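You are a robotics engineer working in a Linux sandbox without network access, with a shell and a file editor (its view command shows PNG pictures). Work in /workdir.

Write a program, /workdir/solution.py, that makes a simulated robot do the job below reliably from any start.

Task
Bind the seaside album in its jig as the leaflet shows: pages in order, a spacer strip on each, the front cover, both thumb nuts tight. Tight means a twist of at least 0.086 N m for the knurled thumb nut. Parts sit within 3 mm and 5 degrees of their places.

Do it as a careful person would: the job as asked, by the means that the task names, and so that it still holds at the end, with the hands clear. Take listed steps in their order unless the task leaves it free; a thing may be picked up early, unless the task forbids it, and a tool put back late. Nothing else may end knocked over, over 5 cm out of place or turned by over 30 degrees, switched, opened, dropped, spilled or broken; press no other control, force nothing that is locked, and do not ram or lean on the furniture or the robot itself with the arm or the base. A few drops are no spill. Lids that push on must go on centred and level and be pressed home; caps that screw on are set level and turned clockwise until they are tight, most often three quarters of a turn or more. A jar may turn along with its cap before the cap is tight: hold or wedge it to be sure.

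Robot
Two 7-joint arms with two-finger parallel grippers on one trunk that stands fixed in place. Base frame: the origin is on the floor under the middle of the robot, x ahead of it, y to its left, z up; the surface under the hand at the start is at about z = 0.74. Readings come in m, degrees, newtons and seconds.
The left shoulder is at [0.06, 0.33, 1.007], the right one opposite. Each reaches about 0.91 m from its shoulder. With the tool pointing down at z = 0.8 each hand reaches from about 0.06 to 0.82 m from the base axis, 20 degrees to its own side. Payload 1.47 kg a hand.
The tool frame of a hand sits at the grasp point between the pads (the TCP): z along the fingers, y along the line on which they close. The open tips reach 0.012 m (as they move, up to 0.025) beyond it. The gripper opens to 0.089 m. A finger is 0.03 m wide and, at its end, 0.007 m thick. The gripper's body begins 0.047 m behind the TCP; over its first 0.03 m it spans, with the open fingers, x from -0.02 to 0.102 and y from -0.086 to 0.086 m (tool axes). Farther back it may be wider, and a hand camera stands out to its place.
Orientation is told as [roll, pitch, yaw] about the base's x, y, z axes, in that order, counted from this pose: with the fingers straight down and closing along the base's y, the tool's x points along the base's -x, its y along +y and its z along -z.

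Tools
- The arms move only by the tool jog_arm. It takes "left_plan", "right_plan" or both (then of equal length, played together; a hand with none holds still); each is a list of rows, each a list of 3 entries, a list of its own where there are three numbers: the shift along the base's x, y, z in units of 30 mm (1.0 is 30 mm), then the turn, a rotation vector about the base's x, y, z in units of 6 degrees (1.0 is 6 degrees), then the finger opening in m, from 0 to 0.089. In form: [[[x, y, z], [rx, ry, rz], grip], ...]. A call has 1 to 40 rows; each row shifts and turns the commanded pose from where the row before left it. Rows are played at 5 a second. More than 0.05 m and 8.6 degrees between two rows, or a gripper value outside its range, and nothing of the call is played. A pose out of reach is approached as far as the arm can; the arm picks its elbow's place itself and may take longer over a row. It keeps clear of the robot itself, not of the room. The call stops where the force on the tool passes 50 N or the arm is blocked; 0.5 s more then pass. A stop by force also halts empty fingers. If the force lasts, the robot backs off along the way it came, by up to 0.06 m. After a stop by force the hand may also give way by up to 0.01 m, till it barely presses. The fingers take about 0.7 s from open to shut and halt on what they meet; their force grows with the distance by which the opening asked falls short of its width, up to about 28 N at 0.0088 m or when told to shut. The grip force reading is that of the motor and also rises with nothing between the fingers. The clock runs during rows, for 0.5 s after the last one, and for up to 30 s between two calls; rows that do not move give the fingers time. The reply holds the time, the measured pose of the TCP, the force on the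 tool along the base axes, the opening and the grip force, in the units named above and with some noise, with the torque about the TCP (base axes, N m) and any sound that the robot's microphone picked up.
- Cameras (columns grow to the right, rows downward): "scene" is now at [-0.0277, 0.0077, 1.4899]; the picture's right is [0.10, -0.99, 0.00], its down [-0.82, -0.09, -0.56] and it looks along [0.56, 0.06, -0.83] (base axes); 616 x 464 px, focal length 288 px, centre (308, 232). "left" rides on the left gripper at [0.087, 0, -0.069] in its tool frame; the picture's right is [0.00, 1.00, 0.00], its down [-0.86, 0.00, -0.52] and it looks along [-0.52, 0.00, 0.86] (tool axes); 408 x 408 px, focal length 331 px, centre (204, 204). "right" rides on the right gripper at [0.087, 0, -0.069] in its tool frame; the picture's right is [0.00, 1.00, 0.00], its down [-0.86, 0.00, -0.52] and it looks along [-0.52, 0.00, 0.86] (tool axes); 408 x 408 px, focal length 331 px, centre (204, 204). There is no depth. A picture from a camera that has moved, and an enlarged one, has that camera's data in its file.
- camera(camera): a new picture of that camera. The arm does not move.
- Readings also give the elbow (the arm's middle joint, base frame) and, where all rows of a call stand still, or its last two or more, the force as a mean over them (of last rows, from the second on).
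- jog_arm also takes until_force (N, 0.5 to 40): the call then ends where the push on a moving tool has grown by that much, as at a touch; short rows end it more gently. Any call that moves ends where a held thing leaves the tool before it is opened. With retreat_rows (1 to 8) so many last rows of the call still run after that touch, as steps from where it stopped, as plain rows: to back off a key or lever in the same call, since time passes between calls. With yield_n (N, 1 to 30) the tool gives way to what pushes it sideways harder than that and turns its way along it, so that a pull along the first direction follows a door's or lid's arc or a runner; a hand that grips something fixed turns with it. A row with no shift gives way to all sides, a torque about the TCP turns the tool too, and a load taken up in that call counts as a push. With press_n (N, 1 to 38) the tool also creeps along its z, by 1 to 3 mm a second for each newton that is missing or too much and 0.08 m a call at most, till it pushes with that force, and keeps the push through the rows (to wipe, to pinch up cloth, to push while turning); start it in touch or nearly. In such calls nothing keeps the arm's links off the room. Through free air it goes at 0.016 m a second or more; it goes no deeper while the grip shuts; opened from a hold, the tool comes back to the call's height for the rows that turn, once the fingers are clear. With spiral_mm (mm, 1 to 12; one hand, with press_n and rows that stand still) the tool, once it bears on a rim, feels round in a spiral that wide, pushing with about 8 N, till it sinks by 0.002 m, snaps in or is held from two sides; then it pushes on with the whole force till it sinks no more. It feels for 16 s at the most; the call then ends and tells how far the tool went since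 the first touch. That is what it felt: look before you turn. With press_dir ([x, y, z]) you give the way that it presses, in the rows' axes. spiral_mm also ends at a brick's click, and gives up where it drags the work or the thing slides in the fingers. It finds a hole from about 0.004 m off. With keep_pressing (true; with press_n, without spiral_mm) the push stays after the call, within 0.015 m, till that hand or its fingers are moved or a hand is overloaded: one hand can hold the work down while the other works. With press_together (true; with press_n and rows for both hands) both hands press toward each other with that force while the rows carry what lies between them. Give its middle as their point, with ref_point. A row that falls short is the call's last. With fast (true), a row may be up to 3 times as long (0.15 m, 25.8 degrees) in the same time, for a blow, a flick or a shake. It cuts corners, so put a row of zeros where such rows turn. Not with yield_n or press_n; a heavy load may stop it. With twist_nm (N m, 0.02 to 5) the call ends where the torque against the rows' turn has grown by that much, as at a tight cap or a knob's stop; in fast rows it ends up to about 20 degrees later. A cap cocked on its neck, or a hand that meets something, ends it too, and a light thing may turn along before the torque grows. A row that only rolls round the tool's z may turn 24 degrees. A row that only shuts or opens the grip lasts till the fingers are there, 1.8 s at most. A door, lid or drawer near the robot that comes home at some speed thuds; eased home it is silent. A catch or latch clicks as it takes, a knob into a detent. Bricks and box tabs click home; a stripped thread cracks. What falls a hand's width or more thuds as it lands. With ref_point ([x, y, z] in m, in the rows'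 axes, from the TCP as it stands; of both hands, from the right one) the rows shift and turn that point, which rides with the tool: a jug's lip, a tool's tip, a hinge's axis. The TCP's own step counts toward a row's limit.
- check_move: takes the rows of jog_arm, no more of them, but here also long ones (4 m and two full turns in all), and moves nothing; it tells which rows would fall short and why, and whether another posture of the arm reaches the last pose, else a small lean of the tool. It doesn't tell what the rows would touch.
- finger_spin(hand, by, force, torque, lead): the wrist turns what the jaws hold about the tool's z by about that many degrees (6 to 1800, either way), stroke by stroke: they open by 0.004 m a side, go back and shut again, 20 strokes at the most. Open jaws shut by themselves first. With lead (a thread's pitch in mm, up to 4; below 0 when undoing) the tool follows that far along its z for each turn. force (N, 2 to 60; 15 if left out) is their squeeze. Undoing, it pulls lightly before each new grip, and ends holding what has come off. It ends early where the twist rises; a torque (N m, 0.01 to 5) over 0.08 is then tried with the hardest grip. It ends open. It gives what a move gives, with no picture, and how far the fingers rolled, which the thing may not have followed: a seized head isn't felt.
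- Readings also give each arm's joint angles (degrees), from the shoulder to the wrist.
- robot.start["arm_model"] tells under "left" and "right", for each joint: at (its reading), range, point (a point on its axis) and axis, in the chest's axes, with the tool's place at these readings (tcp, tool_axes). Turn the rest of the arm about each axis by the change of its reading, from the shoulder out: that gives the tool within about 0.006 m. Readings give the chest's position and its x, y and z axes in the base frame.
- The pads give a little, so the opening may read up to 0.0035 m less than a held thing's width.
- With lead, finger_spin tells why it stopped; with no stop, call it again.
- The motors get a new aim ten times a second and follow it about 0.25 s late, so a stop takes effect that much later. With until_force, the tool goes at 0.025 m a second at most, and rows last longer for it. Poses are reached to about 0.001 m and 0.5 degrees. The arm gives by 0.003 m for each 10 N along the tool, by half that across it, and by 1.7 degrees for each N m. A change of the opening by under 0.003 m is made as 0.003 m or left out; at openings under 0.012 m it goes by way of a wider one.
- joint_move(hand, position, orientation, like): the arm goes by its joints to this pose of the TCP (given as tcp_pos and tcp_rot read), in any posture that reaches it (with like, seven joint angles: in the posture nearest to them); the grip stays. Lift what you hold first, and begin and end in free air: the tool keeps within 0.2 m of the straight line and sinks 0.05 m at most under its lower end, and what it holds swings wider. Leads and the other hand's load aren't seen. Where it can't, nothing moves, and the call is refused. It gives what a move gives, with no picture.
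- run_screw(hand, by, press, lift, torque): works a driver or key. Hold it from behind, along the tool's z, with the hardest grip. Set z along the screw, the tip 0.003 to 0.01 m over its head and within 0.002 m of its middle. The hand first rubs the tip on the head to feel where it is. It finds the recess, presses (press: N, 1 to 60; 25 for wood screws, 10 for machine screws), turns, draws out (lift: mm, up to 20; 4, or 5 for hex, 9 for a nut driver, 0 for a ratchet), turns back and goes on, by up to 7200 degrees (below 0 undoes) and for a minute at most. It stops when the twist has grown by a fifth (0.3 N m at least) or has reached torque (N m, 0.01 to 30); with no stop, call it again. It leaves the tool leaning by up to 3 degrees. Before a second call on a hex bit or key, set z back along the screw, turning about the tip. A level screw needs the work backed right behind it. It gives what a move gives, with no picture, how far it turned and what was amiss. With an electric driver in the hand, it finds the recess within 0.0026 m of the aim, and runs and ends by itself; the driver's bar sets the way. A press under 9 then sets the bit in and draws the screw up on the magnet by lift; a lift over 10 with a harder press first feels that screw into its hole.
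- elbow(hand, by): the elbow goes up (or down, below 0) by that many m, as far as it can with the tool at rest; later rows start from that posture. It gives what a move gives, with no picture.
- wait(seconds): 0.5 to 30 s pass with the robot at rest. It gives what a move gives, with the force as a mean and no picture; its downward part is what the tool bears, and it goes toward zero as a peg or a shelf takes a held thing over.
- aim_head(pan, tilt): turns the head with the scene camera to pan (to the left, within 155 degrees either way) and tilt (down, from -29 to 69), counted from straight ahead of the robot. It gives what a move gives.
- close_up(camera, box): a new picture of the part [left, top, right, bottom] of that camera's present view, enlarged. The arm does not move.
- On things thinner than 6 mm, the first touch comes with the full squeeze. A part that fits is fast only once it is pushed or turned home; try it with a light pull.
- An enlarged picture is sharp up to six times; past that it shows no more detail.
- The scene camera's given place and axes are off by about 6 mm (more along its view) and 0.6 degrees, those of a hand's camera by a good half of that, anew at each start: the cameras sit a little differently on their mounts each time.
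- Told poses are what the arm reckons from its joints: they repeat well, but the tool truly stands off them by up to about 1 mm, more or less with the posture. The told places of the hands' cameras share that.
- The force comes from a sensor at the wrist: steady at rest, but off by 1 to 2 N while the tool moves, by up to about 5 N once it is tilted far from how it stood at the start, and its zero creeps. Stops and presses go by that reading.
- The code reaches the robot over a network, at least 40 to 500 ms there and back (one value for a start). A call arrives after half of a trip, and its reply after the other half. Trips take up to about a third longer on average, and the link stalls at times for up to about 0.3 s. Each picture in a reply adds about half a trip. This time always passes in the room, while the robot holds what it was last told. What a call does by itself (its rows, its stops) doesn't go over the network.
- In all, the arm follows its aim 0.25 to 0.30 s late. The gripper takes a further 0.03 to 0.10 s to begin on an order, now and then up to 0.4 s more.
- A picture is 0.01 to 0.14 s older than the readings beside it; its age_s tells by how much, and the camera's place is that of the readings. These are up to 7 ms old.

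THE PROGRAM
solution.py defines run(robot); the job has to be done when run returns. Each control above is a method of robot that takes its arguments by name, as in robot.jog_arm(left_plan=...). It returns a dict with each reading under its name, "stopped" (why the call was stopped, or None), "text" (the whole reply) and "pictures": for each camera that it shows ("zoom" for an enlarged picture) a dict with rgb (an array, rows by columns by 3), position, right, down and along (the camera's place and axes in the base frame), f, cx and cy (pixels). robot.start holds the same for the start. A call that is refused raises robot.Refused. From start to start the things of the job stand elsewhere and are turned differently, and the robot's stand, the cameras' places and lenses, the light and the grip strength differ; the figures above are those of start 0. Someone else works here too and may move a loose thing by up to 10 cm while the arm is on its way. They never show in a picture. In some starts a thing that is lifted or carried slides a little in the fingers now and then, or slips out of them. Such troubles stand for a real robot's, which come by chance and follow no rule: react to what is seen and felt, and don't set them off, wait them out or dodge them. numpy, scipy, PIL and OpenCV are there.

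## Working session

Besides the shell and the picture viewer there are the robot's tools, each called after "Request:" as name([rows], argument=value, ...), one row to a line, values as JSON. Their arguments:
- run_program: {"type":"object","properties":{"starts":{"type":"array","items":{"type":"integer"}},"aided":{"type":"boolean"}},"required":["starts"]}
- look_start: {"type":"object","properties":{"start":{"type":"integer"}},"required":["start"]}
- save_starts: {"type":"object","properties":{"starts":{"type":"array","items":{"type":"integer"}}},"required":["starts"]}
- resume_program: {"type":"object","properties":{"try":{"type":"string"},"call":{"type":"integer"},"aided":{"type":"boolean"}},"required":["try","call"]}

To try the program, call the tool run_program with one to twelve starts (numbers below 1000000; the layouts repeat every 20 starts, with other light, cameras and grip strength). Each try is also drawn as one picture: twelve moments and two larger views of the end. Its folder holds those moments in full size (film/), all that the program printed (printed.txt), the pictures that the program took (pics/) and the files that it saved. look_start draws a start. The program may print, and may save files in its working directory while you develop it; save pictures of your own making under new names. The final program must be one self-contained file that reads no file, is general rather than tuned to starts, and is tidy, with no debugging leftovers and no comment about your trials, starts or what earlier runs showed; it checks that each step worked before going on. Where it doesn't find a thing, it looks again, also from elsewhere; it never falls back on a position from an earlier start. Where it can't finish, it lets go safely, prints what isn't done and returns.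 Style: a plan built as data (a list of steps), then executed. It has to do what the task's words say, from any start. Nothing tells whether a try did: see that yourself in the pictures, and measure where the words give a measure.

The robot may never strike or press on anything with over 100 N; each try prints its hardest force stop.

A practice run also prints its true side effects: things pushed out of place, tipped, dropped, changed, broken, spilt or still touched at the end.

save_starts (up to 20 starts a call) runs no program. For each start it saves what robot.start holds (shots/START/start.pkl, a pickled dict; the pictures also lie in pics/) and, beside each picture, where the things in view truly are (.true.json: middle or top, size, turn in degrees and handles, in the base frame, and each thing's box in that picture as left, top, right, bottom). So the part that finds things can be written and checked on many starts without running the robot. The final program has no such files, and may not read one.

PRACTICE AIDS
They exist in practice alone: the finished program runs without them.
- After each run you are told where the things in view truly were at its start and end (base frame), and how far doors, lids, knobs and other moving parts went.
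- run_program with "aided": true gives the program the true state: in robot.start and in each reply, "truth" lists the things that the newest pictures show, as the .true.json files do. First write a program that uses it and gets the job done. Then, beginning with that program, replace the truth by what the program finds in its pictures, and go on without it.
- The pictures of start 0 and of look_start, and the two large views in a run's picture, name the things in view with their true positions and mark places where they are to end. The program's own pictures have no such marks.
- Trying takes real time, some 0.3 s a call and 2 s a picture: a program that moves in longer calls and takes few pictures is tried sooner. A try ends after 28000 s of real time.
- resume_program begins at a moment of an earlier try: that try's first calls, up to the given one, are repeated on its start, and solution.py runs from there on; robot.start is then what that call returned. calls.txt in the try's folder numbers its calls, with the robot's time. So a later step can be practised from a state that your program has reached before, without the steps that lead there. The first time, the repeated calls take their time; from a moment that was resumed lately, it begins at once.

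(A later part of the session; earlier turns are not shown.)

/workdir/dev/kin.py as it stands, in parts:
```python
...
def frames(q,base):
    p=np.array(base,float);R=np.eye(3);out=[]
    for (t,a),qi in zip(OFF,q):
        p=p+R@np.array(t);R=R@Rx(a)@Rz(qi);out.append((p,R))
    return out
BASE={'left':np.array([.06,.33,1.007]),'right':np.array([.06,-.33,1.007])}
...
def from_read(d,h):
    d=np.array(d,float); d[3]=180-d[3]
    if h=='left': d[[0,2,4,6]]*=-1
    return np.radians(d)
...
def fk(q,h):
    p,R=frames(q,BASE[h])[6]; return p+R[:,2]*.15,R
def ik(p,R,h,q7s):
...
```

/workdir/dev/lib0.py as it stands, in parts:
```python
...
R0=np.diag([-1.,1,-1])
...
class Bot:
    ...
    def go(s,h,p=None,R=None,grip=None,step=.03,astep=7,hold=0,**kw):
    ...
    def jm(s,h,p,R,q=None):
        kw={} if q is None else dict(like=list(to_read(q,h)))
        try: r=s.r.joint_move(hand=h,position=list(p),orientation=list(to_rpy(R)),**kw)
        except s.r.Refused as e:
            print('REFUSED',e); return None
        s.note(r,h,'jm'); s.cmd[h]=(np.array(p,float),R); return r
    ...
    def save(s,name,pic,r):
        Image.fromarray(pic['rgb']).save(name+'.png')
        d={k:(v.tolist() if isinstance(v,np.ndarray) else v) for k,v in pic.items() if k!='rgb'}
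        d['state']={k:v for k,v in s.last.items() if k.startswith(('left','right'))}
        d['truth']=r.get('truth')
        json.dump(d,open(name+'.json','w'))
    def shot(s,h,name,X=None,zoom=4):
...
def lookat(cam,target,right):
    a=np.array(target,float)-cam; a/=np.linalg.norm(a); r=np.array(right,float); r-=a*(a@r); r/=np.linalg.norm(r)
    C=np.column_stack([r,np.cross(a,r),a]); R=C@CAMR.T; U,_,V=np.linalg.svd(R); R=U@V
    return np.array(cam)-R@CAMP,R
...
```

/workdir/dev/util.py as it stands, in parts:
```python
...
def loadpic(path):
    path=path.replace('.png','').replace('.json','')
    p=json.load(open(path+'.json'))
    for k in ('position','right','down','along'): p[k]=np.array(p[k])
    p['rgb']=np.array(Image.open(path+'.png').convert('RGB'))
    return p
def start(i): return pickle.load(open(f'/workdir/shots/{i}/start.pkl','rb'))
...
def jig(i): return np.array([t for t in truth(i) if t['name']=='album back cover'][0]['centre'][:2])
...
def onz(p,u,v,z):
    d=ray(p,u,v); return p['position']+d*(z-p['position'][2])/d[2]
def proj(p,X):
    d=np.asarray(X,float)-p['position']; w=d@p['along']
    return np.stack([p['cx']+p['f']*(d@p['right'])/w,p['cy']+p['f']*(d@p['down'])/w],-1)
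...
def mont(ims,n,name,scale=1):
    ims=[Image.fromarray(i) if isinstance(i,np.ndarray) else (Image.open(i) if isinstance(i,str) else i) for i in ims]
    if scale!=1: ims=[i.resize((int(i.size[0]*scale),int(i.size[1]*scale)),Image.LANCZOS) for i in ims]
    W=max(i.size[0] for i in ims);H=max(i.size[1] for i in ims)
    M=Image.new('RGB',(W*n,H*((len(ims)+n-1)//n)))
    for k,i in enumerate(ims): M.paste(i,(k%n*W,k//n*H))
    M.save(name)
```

View /workdir/view/a.png

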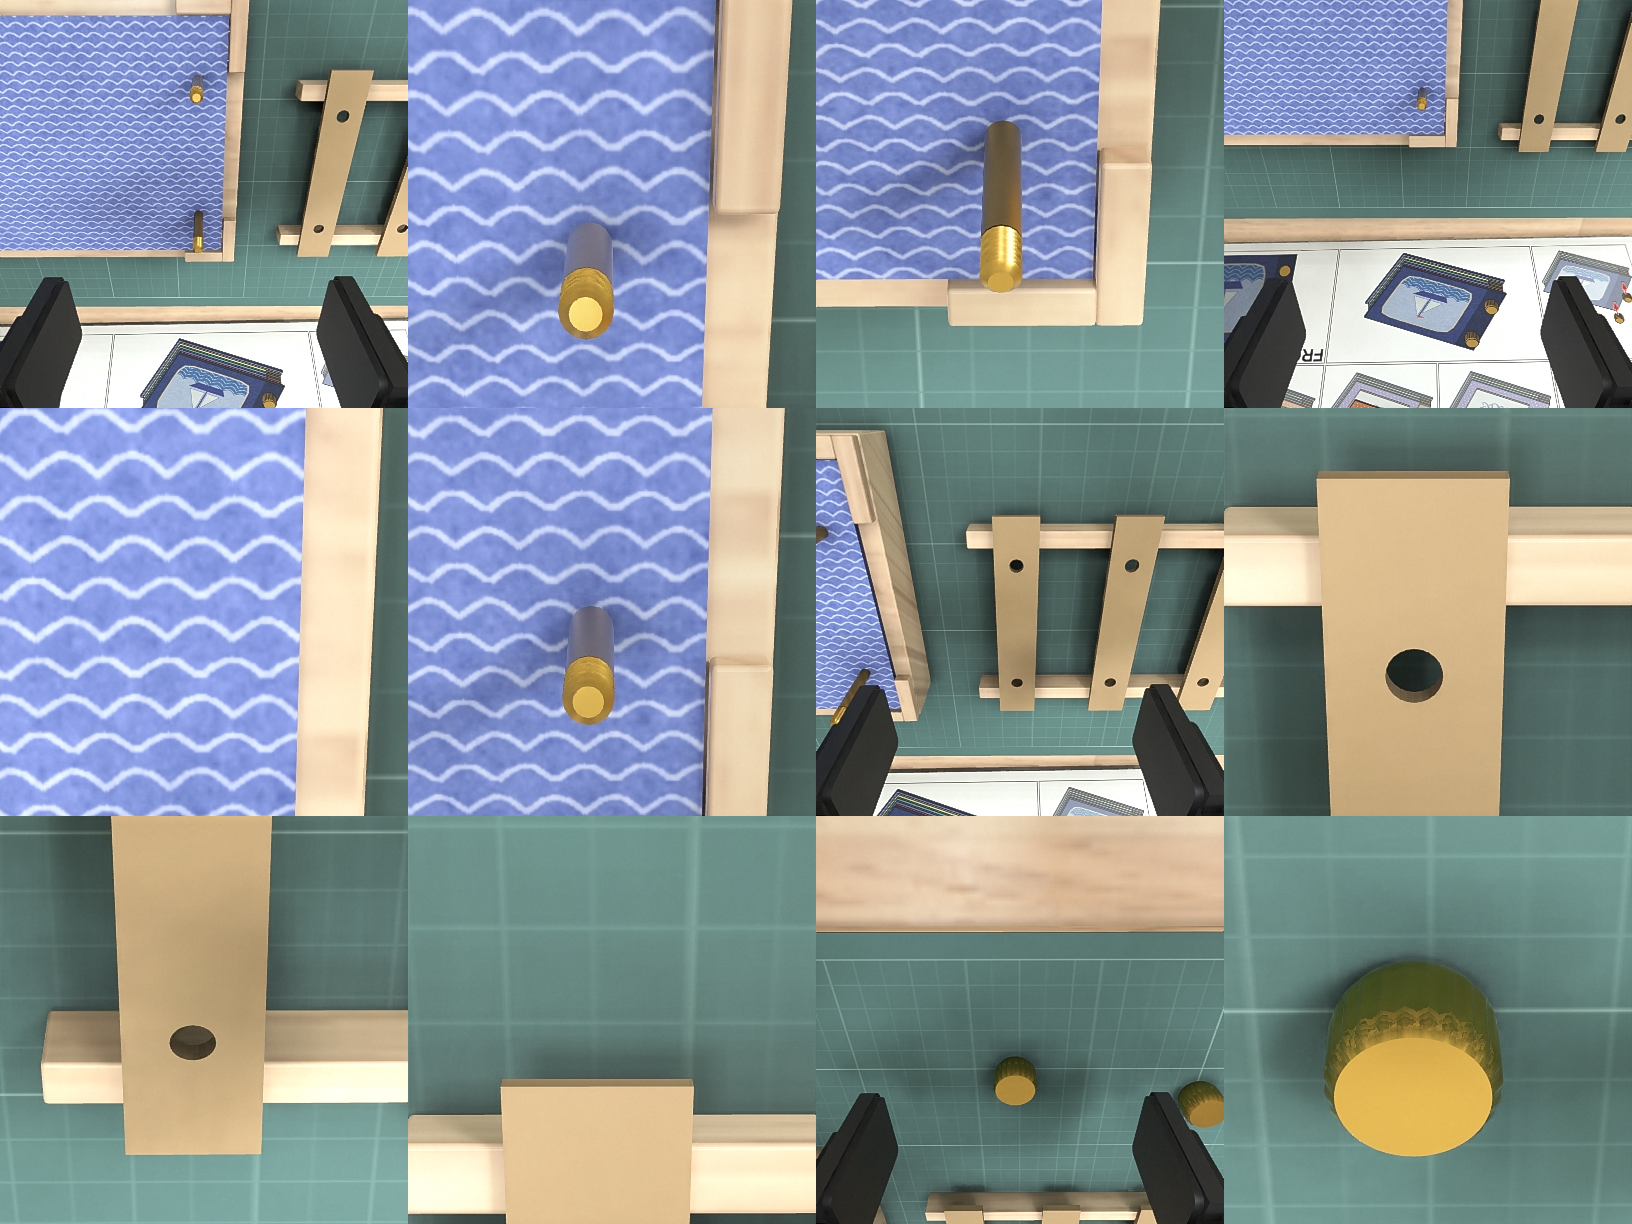

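View /workdir/view/b.png

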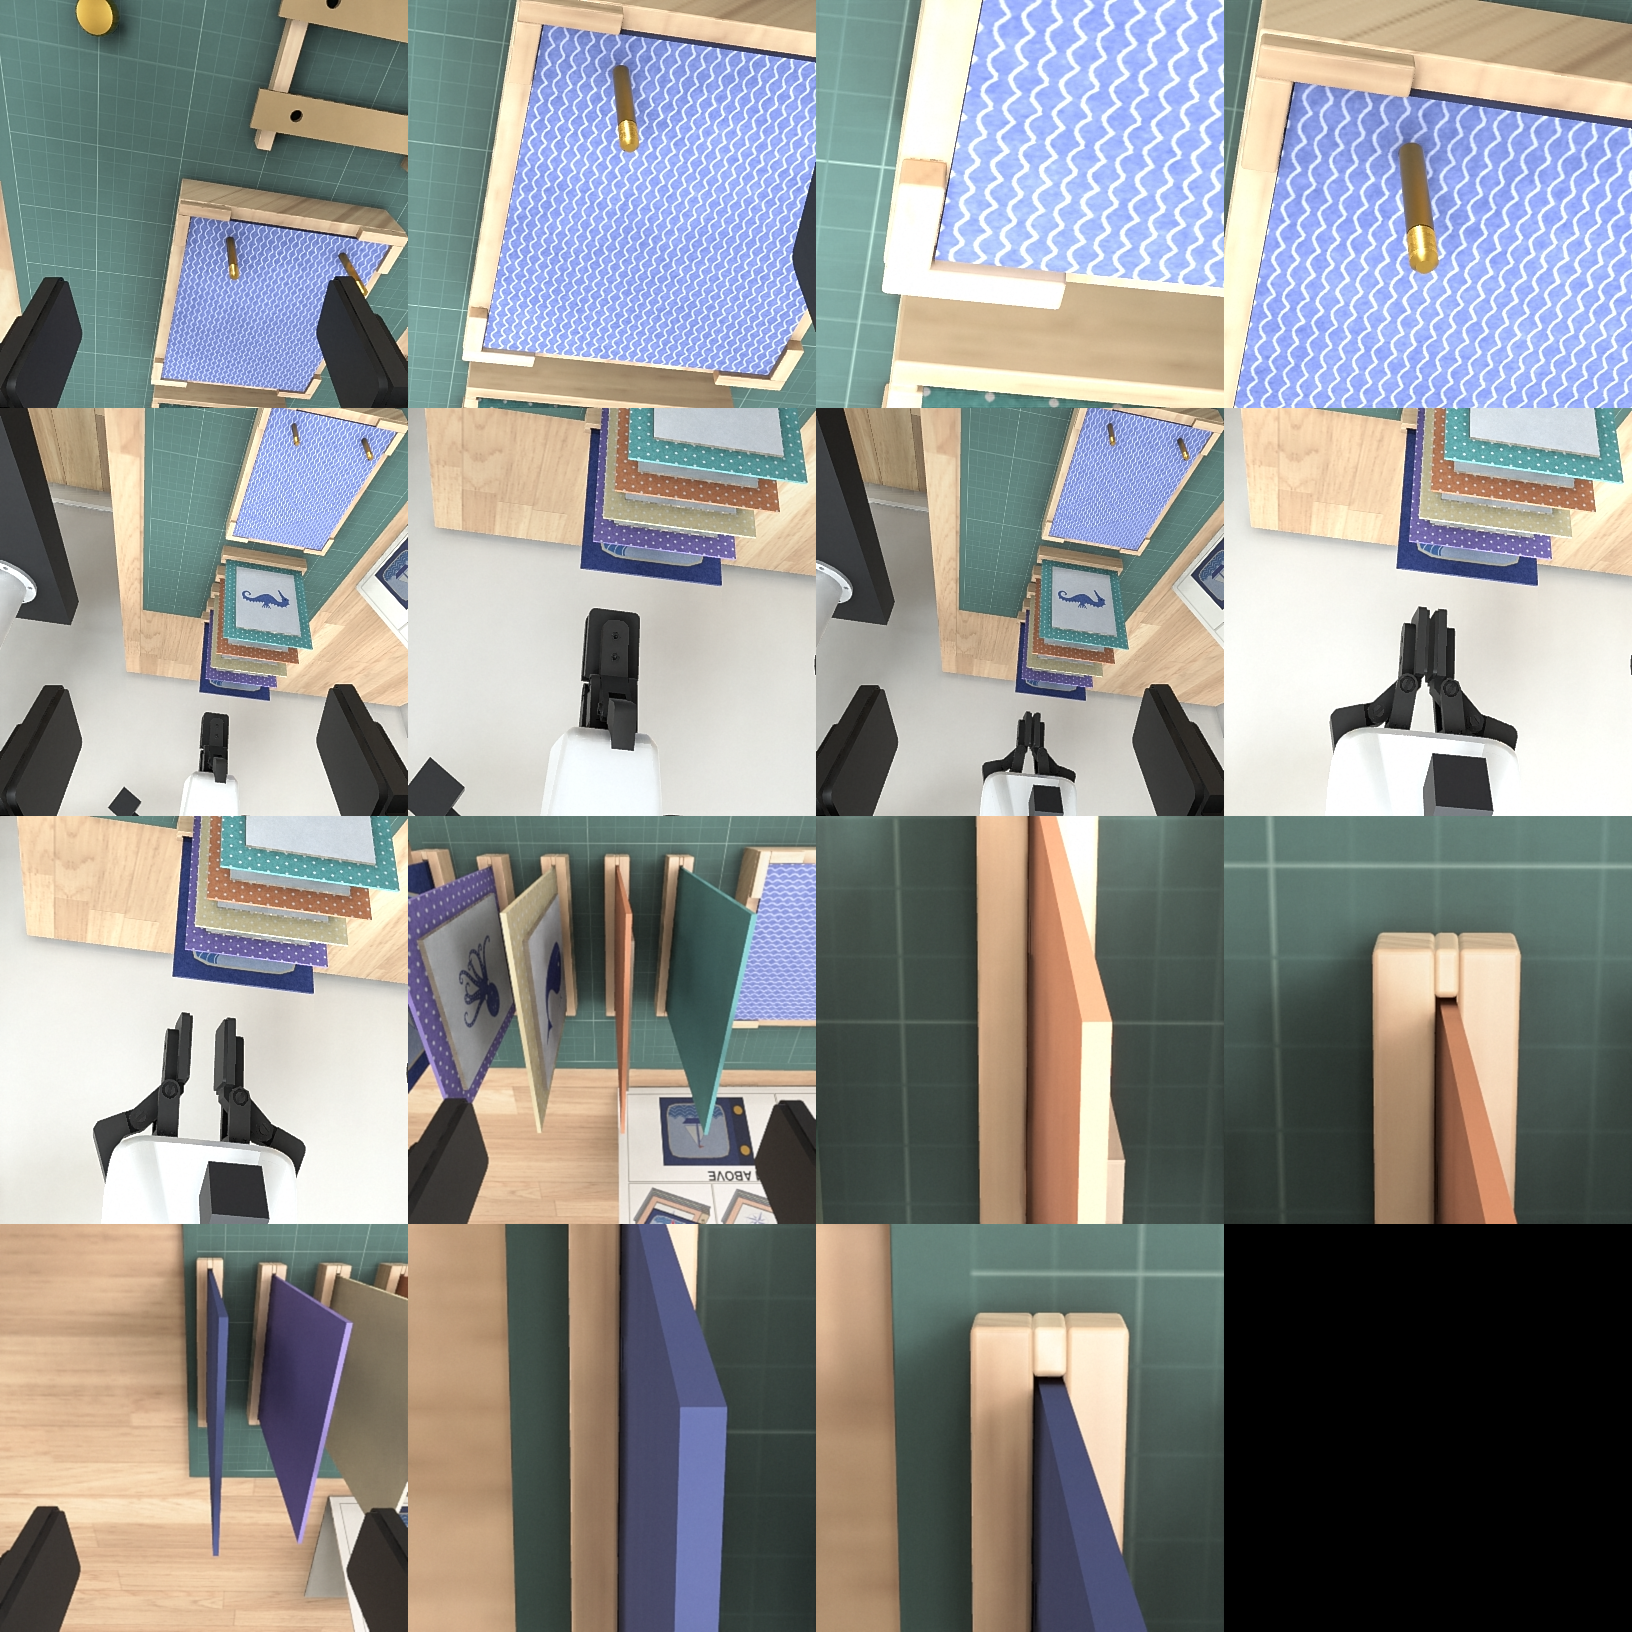

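```bash
cd /workdir/dev; python3 -c "
from util import *
np.set_printoptions(precision=2,suppress=True)
d='../runs/003_start2/'
J=np.array([.5,-.02,0])
def m(n,z,*uv):
    p=loadpic(d+n); P=np.array([(onz(p,u,v,z)-J)*1000 for u,v in uv]); print(n,*P, 'd',np.linalg.norm(np.diff(P,axis=0),axis=1))
m('a1',.81,(179,314),(161,314),(198,314))
m('a1',.806,(150,305),(206,305))
m('a1',.778,(159,244),(204,244))
m('a2',.81,(185,275),(171,275),(199,275))
m('a2',.778,(167,136),(203,136))
m('a2',.778,(0,279),(132,280),(276,280))
m('b2',.81,(180,294),(165,294),(196,294))
m('a1',.778,(305,100),(297,400))
m('c1',.7635,(161,267),(219,267),(190,241),(190,294))
m('c1',.7635,(93,70),(286,70),(100,267),(281,267))
m('c2',.7635,(169,226),(216,226),(192,209),(192,244),(125,339),(262,339))
m('d1',.762,(110,280),(269,280),(189,221),(189,340))
m('d1',.758,(101,270),(279,270))
m('i1',.901,(268,205),(296,205))
m('j1',.907,(272,183),(319,183))
m('j2',.77,(155,105),(217,105),(250,105),(313,105))
m('i2',.77,(149,133),(211,133),(234,133),(296,133))
print(json.load(open(d+'a1.json'))['truth'])
for n in 'g1','h1','f1':
  p=loadpic(d+n); st=p['state']; t=np.array(st['right_tcp_pos'])
  us=np.arange(-.09,.09,.0003); zs=np.arange(.12,-.04,-.0003)
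  Z,U=np.meshgrid(zs,us,indexing='ij')
  X=t+np.stack([U,U*0-(0 if n=='f1' else -0.005),Z],-1)
  uv=proj(p,X).astype(np.float32); im=cv2.remap(p['rgb'],uv[...,0],uv[...,1],cv2.INTER_LINEAR)
  for k in range(-9,13):
     c=int((k*.01+.09)/.0003); r=int((.12-k*.01)/.0003); col=(255,0,0) if k==0 else (0,200,255)
     cv2.line(im,(c,0),(c,600),col,1); cv2.line(im,(0,r),(600,r),col,1)
  Image.fromarray(im).save('../view/'+n+'.png')
mont(['../view/'+n+'.png' for n in ('g1','h1','f1')],3,'../view/a.png')
"
```

```text
a1 [-29.18  64.22 810.  ] [-29.17  62.64 810.  ] [-29.18  65.88 810.  ] d [1.58 3.24]
a1 [-29.03  61.52 806.  ] [-29.03  66.58 806.  ] d [5.06]
a1 [-29.06  61.45 778.  ] [-29.07  66.33 778.  ] d [4.88]
a2 [ 38.2   64.25 810.  ] [ 38.2   62.65 810.  ] [ 38.2   65.84 810.  ] d [1.6  3.19]
a2 [ 40.01  61.32 778.  ] [ 40.    66.19 778.  ] d [4.87]
a2 [ 64.72  36.75 778.  ] [ 64.87  55.89 778.  ] [ 64.84  76.78 778.  ] d [19.14 20.89]
b2 [ 40.89  64.28 810.  ] [ 40.89  62.86 810.  ] [ 40.88  65.79 810.  ] d [1.42 2.93]
a1 [-43.21  76.72 778.  ] [-11.98  77.04 778.  ] d [31.23]
c1 [ -9.67 135.25 763.5 ] [ -9.68 141.66 763.5 ] [-12.74 138.47 763.5 ] [ -6.43 138.45 763.5 ] d [6.41 4.42 6.31]
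c1 [-31.31 128.62 763.5 ] [-31.36 148.32 763.5 ] [ -9.65 128.51 763.5 ] [ -9.7  148.51 763.5 ] d [19.7  29.39 20.01]
c2 [ 59.65 135.35 763.5 ] [ 59.63 141.81 763.5 ] [ 56.53 138.52 763.5 ] [ 62.99 138.5  763.5 ] [ 81.82 128.66 763.5 ] [ 81.77 148.7  763.5 ] d [ 6.47  4.52  6.46 21.25 20.03]
d1 [-115.99  158.55  762.  ] [-116.02  174.16  762.  ] [-123.53  166.34  762.  ] [-107.86  166.26  762.  ] d [15.6  10.83 15.66]
d1 [-113.61  157.3   758.  ] [-113.65  175.39  758.  ] d [18.09]
i1 [ -57.37 -172.71  901.  ] [ -57.36 -170.6   901.  ] d [2.1]
j1 [ -60.44 -305.63  907.  ] [ -60.43 -302.3   907.  ] d [3.33]
j2 [ -68.16 -316.26  770.  ] [ -68.16 -309.04  770.  ] [ -68.16 -305.2   770.  ] [ -68.15 -297.86  770.  ] d [7.22 3.84 7.34]
i2 [ -65.24 -183.86  770.  ] [ -65.23 -176.57  770.  ] [ -65.22 -173.87  770.  ] [ -65.21 -166.58  770.  ] d [7.29 2.7  7.29]
[{'name': 'whale album page', 'centre': [0.5, -0.24, 0.825], 'size': [0.152, 0.114, 0.005], 'yaw': 90.0, 'tilt': 91, 'foot_top_z': [0.749, 0.901]}, {'name': 'spacer strip', 'centre': [0.52, 0.12, 0.762], 'size': [0.02, 0.114, 0.003], 'yaw': -90.0, 'tilt': 0, 'foot_top_z': [0.761, 0.764]}, {'name': 'seahorse album page', 'centre': [0.5, -0.152, 0.825], 'size': [0.152, 0.114, 0.005], 'yaw': 90.0, 'tilt': 91, 'foot_top_z': [0.749, 0.901]}, {'name': 'spacer strip', 'centre': [0.52, 0.172, 0.762], 'size': [0.02, 0.114, 0.003], 'yaw': -90.0, 'tilt': 0, 'foot_top_z': [0.761, 0.764]}, {'name': 'octopus album page', 'centre': [0.5, -0.284, 0.825], 'size': [0.152, 0.114, 0.005], 'yaw': 90.0, 'tilt': 91, 'foot_top_z': [0.749, 0.901]}, {'name': 'spacer strip', 'centre': [0.52, 0.224, 0.762], 'size': [0.02, 0.114, 0.003], 'yaw': -90.0, 'tilt': 0, 'foot_top_z': [0.761, 0.764]}, {'name': 'compass album page', 'centre': [0.5, -0.196, 0.825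], 'size': [0.152, 0.114, 0.005], 'yaw': 90.0, 'tilt': 92, 'foot_top_z': [0.749, 0.901]}, {'name': 'spacer strip', 'centre': [0.52, 0.276, 0.762], 'size': [0.02, 0.114, 0.003], 'yaw': -90.0, 'tilt': 0, 'foot_top_z': [0.761, 0.764]}, {'name': 'album front cover', 'centre': [0.5, -0.329, 0.828], 'size': [0.158, 0.12, 0.003], 'yaw': 90.0, 'tilt': 91, 'foot_top_z': [0.749, 0.907]}, {'name': 'knurled thumb nut', 'centre': [0.381, 0.148, 0.755], 'size': [0.018, 0.018, 0.013], 'yaw': -85.0, 'tilt': 0, 'foot_top_z': [0.749, 0.762]}, {'name': 'knurled thumb nut', 'centre': [0.395, 0.231, 0.755], 'size': [0.018, 0.018, 0.013], 'yaw': -111.0, 'tilt': 0, 'foot_top_z': [0.749, 0.762]}, {'name': 'album back cover', 'centre': [0.5, -0.02, 0.792], 'size': [0.158, 0.12, 0.035], 'yaw': -90.0, 'tilt': 0, 'foot_top_z': [0.775, 0.81]}, {'name': 'album project board', 'centre': [0.48, -0.02, 0.76], 'size': [0.66, 0.32, 0.04], 'yaw': -90.0, 'tilt': 0, 'foot_top_z': [0.74, 0.78]}, {'name': 'album leaflet', 'centre': [0.762, 0.017, 0.873], 'size': [0.42, 0.193, 0.265], 'yaw': -89.0, 'tilt': 0, 'foot_top_z': [0.74, 1.005]}]
```

View /workdir/view/a.png

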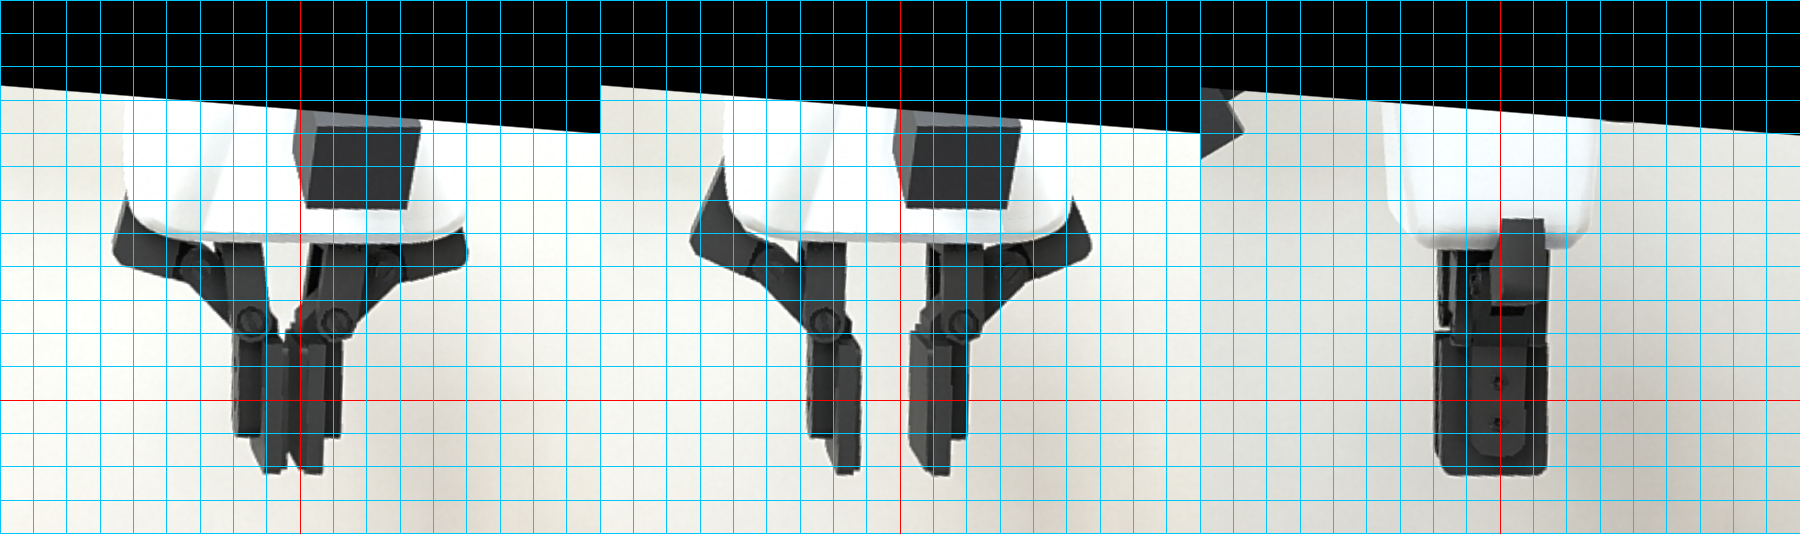

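```bash
cd /workdir/dev; cat > e2.py <<'EOF'
def near(p,R,h,q0,w=None):
    s=ik(np.array(p),R,h,np.radians(np.arange(-175,176,2.)))
    return min(s,key=lambda q:np.sum((q-q0)**2))
def run(robot):
    b=Bot(robot)
    pl,Rl=lookat(np.array([.40,.36,1.12]),[.25,-.33,1.12],[1,0,0])
    ql=near(pl,Rl,'left',np.radians([40,0,0,50,0,60,0])); print(np.degrees(ql))
    b.go('left',[.42,.35,1.05],R0)
    b.jm('left',pl,Rl,ql)
    k=0
    for qd in ([0,0,0,70,0,70,0],[45,0,-45,70,0,70,0],[90,-20,-90,70,0,70,0],[0,0,0,70,90,70,0],[0,0,0,70,160,70,0],[0,0,0,70,-90,70,0],[-90,20,90,70,0,70,0],[160,0,-160,70,0,-20,0],[30,0,0,70,0,70,0]):
        q=np.radians(qd); p,R=fk(q,'right'); print(qd,p)
        if b.jm('right',p,R,q): b.shot('left',f'a{k}'); b.shot('scene',f's{k}')
        k+=1
EOF
cat kin.py lib0.py e2.py > ../solution.py; python3 -c "
from kin import *
for qd in ([0,0,0,70,0,70,0],[45,0,-45,70,0,70,0],[90,-20,-90,70,0,70,0],[0,0,0,70,90,70,0],[0,0,0,70,160,70,0],[0,0,0,70,-90,70,0],[-90,20,90,70,0,70,0],[160,0,-160,70,0,-20,0],[30,0,0,70,0,70,0]): print(fk(np.radians(qd),'right')[0])"
```

```text
[ 0.53685128 -0.33        1.00868428]
[ 0.53685128 -0.33        1.00868428]
[ 0.53685128 -0.33057606  1.0085827 ]
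[ 0.60734524 -0.12388945  1.20236484]
[ 0.6735879  -0.25950604  1.38436503]
[ 0.60734524 -0.53611055  1.20236484]
[ 0.53685128 -0.33057606  1.0085827 ]
[ 0.70785128 -0.33        1.33168428]
[ 0.47296533 -0.09157436  1.00868428]
```

Request:
run_program(starts=[18], aided=true)

```text
start 18: the program ran to its end; ended at 49 s after 29 calls; force stops 0; side effects: none; picture: runs/004_start18/film.png
truly, at the start (base frame, m): whale album page middle [0.5, -0.29, 0.825], turned 90.0 degrees; spacer strip middle [0.52, 0.07, 0.762], turned -90.0 degrees; seahorse album page middle [0.5, -0.202, 0.825], turned 90.0 degrees; spacer strip middle [0.52, 0.122, 0.762], turned -90.0 degrees; octopus album page middle [0.5, -0.334, 0.825], turned 90.0 degrees; spacer strip middle [0.52, 0.174, 0.762], turned -90.0 degrees; compass album page middle [0.5, -0.246, 0.825], turned 90.0 degrees; spacer strip middle [0.52, 0.226, 0.762], turned -90.0 degrees; album front cover middle [0.5, -0.381, 0.828], turned -3.0 degrees; knurled thumb nut middle [0.395, 0.09, 0.755], turned 90.0 degrees; knurled thumb nut middle [0.395, 0.17, 0.755], turned 90.0 degrees; album back cover middle [0.5, -0.07, 0.792], turned -90.0 degrees; album project board middle [0.48, -0.07, 0.76], turned -90.0 degrees
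truly, at the end (base frame, m): whale album page middle [0.5, -0.29, 0.825], turned 90.0 degrees; spacer strip middle [0.52, 0.07, 0.762], turned -90.0 degrees; seahorse album page middle [0.5, -0.202, 0.825], turned 90.0 degrees; spacer strip middle [0.52, 0.122, 0.762], turned -90.0 degrees; octopus album page middle [0.5, -0.334, 0.825], turned 90.0 degrees; spacer strip middle [0.52, 0.174, 0.762], turned -90.0 degrees; compass album page middle [0.5, -0.246, 0.825], turned 90.0 degrees; spacer strip middle [0.52, 0.226, 0.762], turned -90.0 degrees; album front cover middle [0.5, -0.381, 0.828], turned -3.0 degrees; knurled thumb nut middle [0.395, 0.09, 0.755], turned 90.0 degrees; knurled thumb nut middle [0.395, 0.17, 0.755], turned 90.0 degrees; album back cover middle [0.5, -0.07, 0.792], turned -90.0 degrees; album project board middle [0.48, -0.07, 0.76], turned -90.0 degrees; album leaflet middle [0.756, -0.081, 0.873], turned -91.0 degrees
 w=0.0888 g=0.2 q=[  76.   82. -133.   61.   58.  121.  125.] stop=None []
jm t=7.5 left p=[0.3777, 0.2581, 1.1586] r=[-0.4, -58.7, -101.8] F=[0.7, 0.7, -0.8] T=[-0.14, 0.08, -0.14] w=0.0888 g=0.0 q=[ 32. -16.  -7.  64. -50. 115. -59.] stop=None []
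[0, 0, 0, 70, 0, 70, 0] [ 0.5369 -0.33    1.0087]
jm t=11.4 right p=[0.537, -0.3297, 1.0083] r=[-0.2, 0.1, -179.7] F=[0.0, -0.2, 0.2] T=[0.03, 0.0, -0.01] w=0.0888 g=0.0 q=[-9.  0.  9. 70.  0. 70. -0.] stop=None []
[45, 0, -45, 70, 0, 70, 0] [ 0.5369 -0.33    1.0087]
jm t=14.4 right p=[0.5368, -0.33, 1.0084] r=[-0.2, 0.1, -179.9] F=[0.1, -0.2, 0.1] T=[0.04, 0.02, -0.01] w=0.0888 g=0.1 q=[-9.  0.  9. 70.  0. 70. -0.] stop=None []
[90, -20, -90, 70, 0, 70, 0] [ 0.5369 -0.3306  1.0086]
jm t=18.4 right p=[0.5368, -0.3304, 1.0086] r=[-20.1, 0.2, 179.9] F=[0.1, -0.1, 0.1] T=[0.01, 0.01, 0.0] w=0.0888 g=0.1 q=[ 89. -20. -89.  70.  -0.  70.   0.] stop=None []
[0, 0, 0, 70, 90, 70, 0] [ 0.6073 -0.1239  1.2024]
jm t=22.2 right p=[0.6077, -0.1241, 1.2018] r=[-82.9, -18.6, 159.0] F=[0.4, 0.3, -0.4] T=[0.04, -0.02, 0.01] w=0.0888 g=0.0 q=[ 12.   0. -12.  70.  90.  70.  -0.] stop=None []
[0, 0, 0, 70, 160, 70, 0] [ 0.6736 -0.2595  1.3844]
jm t=25.6 right p=[0.6733, -0.2596, 1.3844] r=[-155.6, -38.6, 171.5] F=[-0.3, 0.5, -0.9] T=[0.1, -0.07, -0.08] w=0.0888 g=0.2 q=[ 12.   0. -12.  70. 160.  70.   0.] stop=None []
[0, 0, 0, 70, -90, 70, 0] [ 0.6073 -0.5361  1.2024]
jm t=32.6 right p=[0.6072, -0.536, 1.2026] r=[83.0, -18.9, -158.8] F=[-0.2, -0.1, -0.6] T=[-0.05, -0.06, 0.03] w=0.0888 g=0.1 q=[ -8.   0.   8.  70. -90.  70.   0.] stop=None []
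[-90, 20, 90, 70, 0, 70, 0] [ 0.5369 -0.3306  1.0086]
jm t=36.4 right p=[0.5369, -0.3304, 1.0083] r=[-19.9, 0.0, 179.9] F=[0.2, 0.5, -0.2] T=[-0.06, 0.02, 0.0] w=0.0888 g=0.2 q=[-90.  19.  90.  70.   1.  70.  -0.] stop=None []
[160, 0, -160, 70, 0, -20, 0] [ 0.7079 -0.33    1.3317]
solution.py:128: UserWarning: Gimbal lock detected. Setting third angle to zero since it is not possible to uniquely determine all angles.
  if b.jm('right',p,R,q): b.shot('left',f'a{k}'); b.shot('scene',f's{k}')
jm t=43.2 right p=[0.7077, -0.3302, 1.3319] r=[33.5, 89.8, -146.6] F=[-0.4, 0.2, -0.6] T=[0.01, -0.11, -0.07] w=0.0888 g=0.0 q=[ 128.    0. -128.   70.    0.  -20.   -0.] stop=None []
[30, 0, 0, 70, 0, 70, 0] [ 0.473  -0.0916  1.0087]
jm t=47.8 right p=[0.4735, -0.0914, 1.0087] r=[-0.1, 0.1, -150.1] F=[0.2, -0.1, 0.1] T=[0.03, 0.03, 0.01] w=0.0888 g=0.0 q=[128.  -0. -97.  70.  -0.  70.   0.] stop=None []
```

```bash
cd /workdir/dev; head -3 ../runs/004_start18/printed.txt; cat > ov.py <<'EOF'
from util import *; from kin import *
d='../runs/004_start18/'
def draw(name,S,scale=2):
    p=loadpic(d+name); im=cv2.resize(p['rgb'],None,fx=scale,fy=scale,interpolation=cv2.INTER_CUBIC)
    im=(255*(im/255.)**2).astype(np.uint8)
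    q=from_read(p['state']['right_joint angles'],'right'); F=frames(q,BASE['right'])
    for l,c,r in S:
        X=(F[l-1][0]+F[l-1][1]@np.array(c)) if l else BASE['right']+c
        w=(X-p['position'])@p['along']
        if w<.1: continue
        u=proj(p,X)*scale; cv2.circle(im,tuple(int(a) for a in u),int(p['f']*r/w*scale),[(0,0,0),(255,0,0),(0,160,0),(0,0,255),(255,0,255),(0,200,200),(255,128,0),(128,0,0)][l],1)
    return im
S=[(0,(0,0,-.2),.05),(1,(0,0,-.08),.047),(1,(0,0,0),.047),(2,(0,0,.085),.047),(2,(0,-.08,.075),.047),(2,(0,-.17,0),.047),(3,(0,0,-.05),.045),(3,(.0525,0,0),.045),(4,(0,0,.075),.045),(4,(.06,-.07,.055),.045),(4,(.0775,-.15,0),.042),(5,(0,0,-.11),.04),(5,(0,.06,-.05),.04),(5,(0,.065,0),.04),(6,(0,0,0),.045),(6,(.076,0,0),.04),(6,(.076,.07,0),.04),(7,(0,0,.04),.04)]
if __name__=='__main__': mont([draw(f'a{k}',S,1.5) for k in (0,2,3,4,5,6,7,8)],3,'../view/a.png')
EOF
python3 ov.py
```

```text
[ 33.2148 -15.9125  -7.8044  64.2491 -50.3237 115.6912 -59.    ]
go t=2.9 left p=[0.4199, 0.35, 1.0507] r=[-0.1, -0.3, 0.0] F=[0.0, -0.1, 0.1] T=[0.01, -0.01, 0.01] w=0.0888 g=0.2 q=[  76.   82. -133.   61.   58.  121.  125.] stop=None []
jm t=7.5 left p=[0.3777, 0.2581, 1.1586] r=[-0.4, -58.7, -101.8] F=[0.7, 0.7, -0.8] T=[-0.14, 0.08, -0.14] w=0.0888 g=0.0 q=[ 32. -16.  -7.  64. -50. 115. -59.] stop=None []
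```

View /workdir/view/a.png

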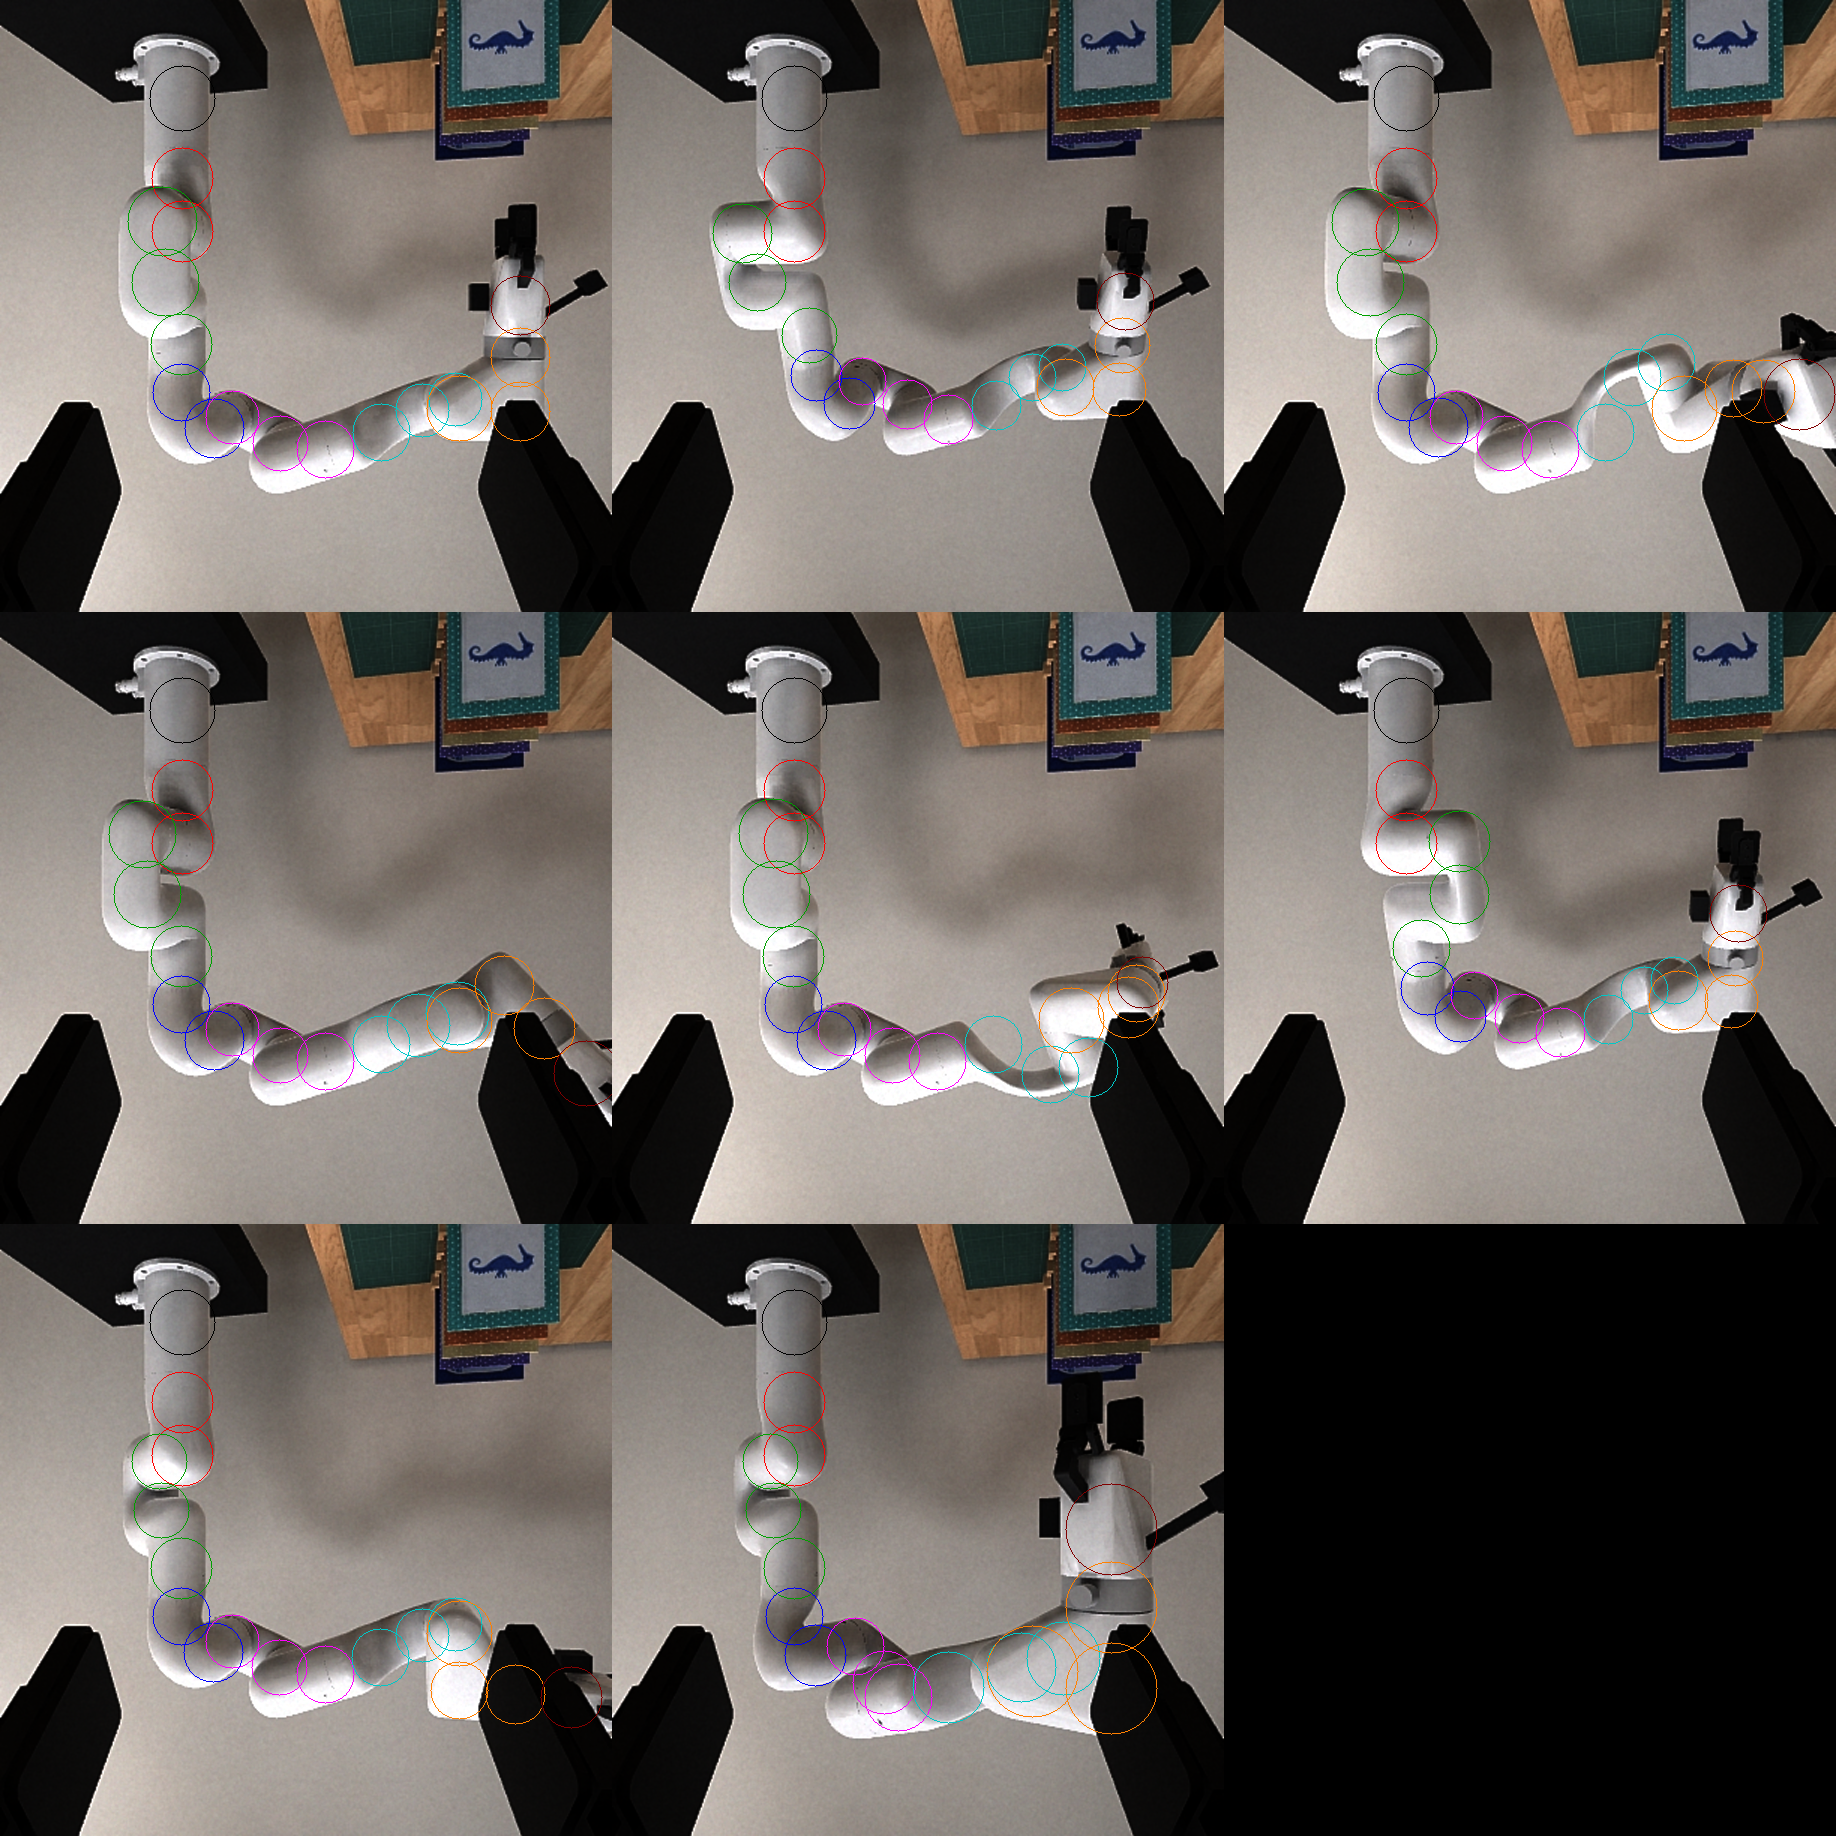

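```bash
cd /workdir/dev; cat >> kin.py <<'EOF'
def jac(q,h):
    F=frames(q,BASE[h]); p=F[6][0]+F[6][1][:,2]*.15
    return np.array([np.r_[np.cross(R[:,2],p-o),R[:,2]] for o,R in F]).T,p,F[6][1]
def follow(q,h,p1,R1,n=20,W=np.ones(7)):
    p0,Ra=fk(q,h); rv=Rot.from_matrix(R1@Ra.T).as_rotvec(); out=[]
    for k in range(1,n+1):
        pt=p0+(p1-p0)*k/n; Rt=Rot.from_rotvec(rv*k/n).as_matrix()@Ra
        for _ in range(3):
            J,p,R=jac(q,h); e=np.r_[pt-p,Rot.from_matrix(Rt@R.T).as_rotvec()]
            q=q+(J*W).T@np.linalg.solve((J*W)@J.T+1e-6*np.eye(6),e)
        out.append(q)
    return out
EOF
python3 -c "
from util import *; from kin import *
import re
np.set_printoptions(precision=0,suppress=True,linewidth=200)
last={}
for l in open('../runs/003_start2/printed.txt'):
    m=re.match(r'go t=\S+ (\w+) .*q=\[(.*?)\]',l)
    if m:
        h=m[1]; q=np.radians([float(a) for a in m[2].split()])
        if h in last: print(h,np.degrees(q),np.degrees(follow(last[h],h,*fk(q,h))[-1]))
        last[h]=q
for i in range(20):
    s=start(i); print(i,jig(i)*100,*[np.degrees(from_read(s[h+'_joint angles'],h)) for h in BASE],np.array(s['right_elbow'])*100)
"
```

```text
left [-23.  28.  -6.  90.   3.  62. 150.] [-23.  28.  -6.  90.   3.  62. 150.]
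left [-18.  17.  -6.  61.   3.  44. 154.] [-19.  17.  -5.  61.   3.  44. 154.]
left [-20.  -5. -10.  32.  -2.  37. 152.] [-21.  -5.  -9.  32.  -2.  37. 152.]
left [-20.   1. -10.  30.   0.  29. 150.] [-20.   1. -10.  30.   0.  29. 150.]
left [-20. -13.  -9.  36.  -3.  49. 153.] [-20. -13.  -9.  36.  -3.  49. 153.]
left [-145.  -99.   70.   60.   87.  111.  176.] [-24.   7.  -9.  53.  -0.  46. 226.]
left [-147. -102.   68.   60.   90.  115.  175.] [-146.  -98.   70.   60.   88.  111.  175.]
left [-152.  -78.   55.   71.   65.  138.  169.] [-153.  -79.   54.   71.   65.  139.  169.]
left [-147. -100.   40.   60.   70.  112.  169.] [-147. -100.   40.   60.   70.  112.  169.]
right [ 66. -19. -45.  55. -14.  70. -62.] [ 66. -19. -45.  55. -14.  70. -62.]
right [ 66. -19. -45.  55. -14.  70. -62.] [ 66. -19. -45.  55. -14.  70. -62.]
right [  88.   -4.  -70.   60.   -5.   62. -159.] [  86.   -4.  -68.   60.   -4.   62. -159.]
right [  76.  -18.  -71.   56.  -19.   64. -165.] [  76.  -18.  -71.   56.  -19.   64. -165.]
0 [45.  8.] [-40. -13.  14.  58.   3.  70. 152.] [  78.  -36.  -46.   54.  -26.   82. -138.] [  7. -48. 126.]
1 [40. -2.] [-33.  -8.  -7.  71.  -1.  79. 140.] [-61. -36.  34.  52.  19.  84. 146.] [  2. -20. 127.]
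2 [50. -2.] [-27.   2.  -8.  72.   0.  70. 145.] [  74.  -43.  -41.   56.  -27.   91. -139.] [  5. -51. 125.]
3 [40. -2.] [-34.  10.  -7.  85.   1.  75. 138.] [-63. -30.  32.  65.  15.  91. 145.] [  4. -22. 128.]
4 [40. -2.] [-18.  13. -22.  86.   5.  74. 140.] [-76. -19.  55.  62.  16.  74. 152.] [  9. -25. 129.]
5 [40. -2.] [-26.   6. -12.  84.   1.  78. 141.] [-60. -21.  42.  58.  15.  74. 156.] [  6. -25. 129.]
6 [40.  8.] [-53. -10.  24.  65.   4.  75. 149.] [  70.  -37.  -38.   61.  -22.   91. -143.] [  4. -48. 127.]
7 [40.  3.] [-33.  -6.   3.  68.   0.  74. 150.] [-61. -40.  44.  50.  27.  82. 152.] [  2. -17. 126.]
8 [40.  8.] [-52.  -8.  22.  67.   3.  74. 149.] [  81.  -30.  -48.   57.  -22.   78. -139.] [  8. -45. 128.]
9 [40.  3.] [-34.  -9.  -6.  72.  -1.  80. 140.] [  75.  -41.  -40.   64.  -25.   97. -140.] [  5. -49. 125.]
10 [65.  3.] [-51. -17.  12.  67.   4.  84. 141.] [  78.  -36.  -46.   55.  -26.   82. -138.] [  7. -48. 127.]
11 [55. 13.] [-90. -26.  54.  62.  21.  78. 137.] [  84.  -19.  -52.   60.  -16.   72. -141.] [ 10. -40. 129.]
12 [55. 13.] [-30. -13.   5.  61.   1.  74. 154.] [  83.  -21.  -50.   61.  -16.   75. -141.] [  9. -41. 129.]
13 [40.  8.] [-39. -16.   2.  65.   1.  81. 143.] [  79.  -36.  -47.   54.  -26.   80. -138.] [  7. -48. 127.]
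14 [50.  3.] [ -7.   6. -24.  88.   3.  82. 149.] [  76.  -40.  -42.   58.  -26.   90. -139.] [  5. -50. 125.]
15 [65.  3.] [  39.  -15.   -4.   63.   -1.   78. -145.] [  79.  -36.  -48.   53.  -26.   80. -138.] [  7. -48. 127.]
16 [45. -2.] [-33.  -8.  -7.  68.  -1.  76. 140.] [-59. -32.  40.  59.  20.  85. 155.] [  3. -21. 128.]
17 [55. 13.] [-39. -19.  15.  59.   5.  77. 154.] [  56.  -28.  -20.   61.   -9.   87. -141.] [  2. -42. 129.]
18 [50. -7.] [  32.   53. -116.   81.   49.  105.   99.] [-77. -21.  53.  60.  18.  74. 149.] [  8. -25. 129.]
19 [45.  8.] [-39. -17.   3.  68.   1.  84. 144.] [  65.  -28.  -26.   61.  -12.   87. -137.] [  4. -43. 129.]
```

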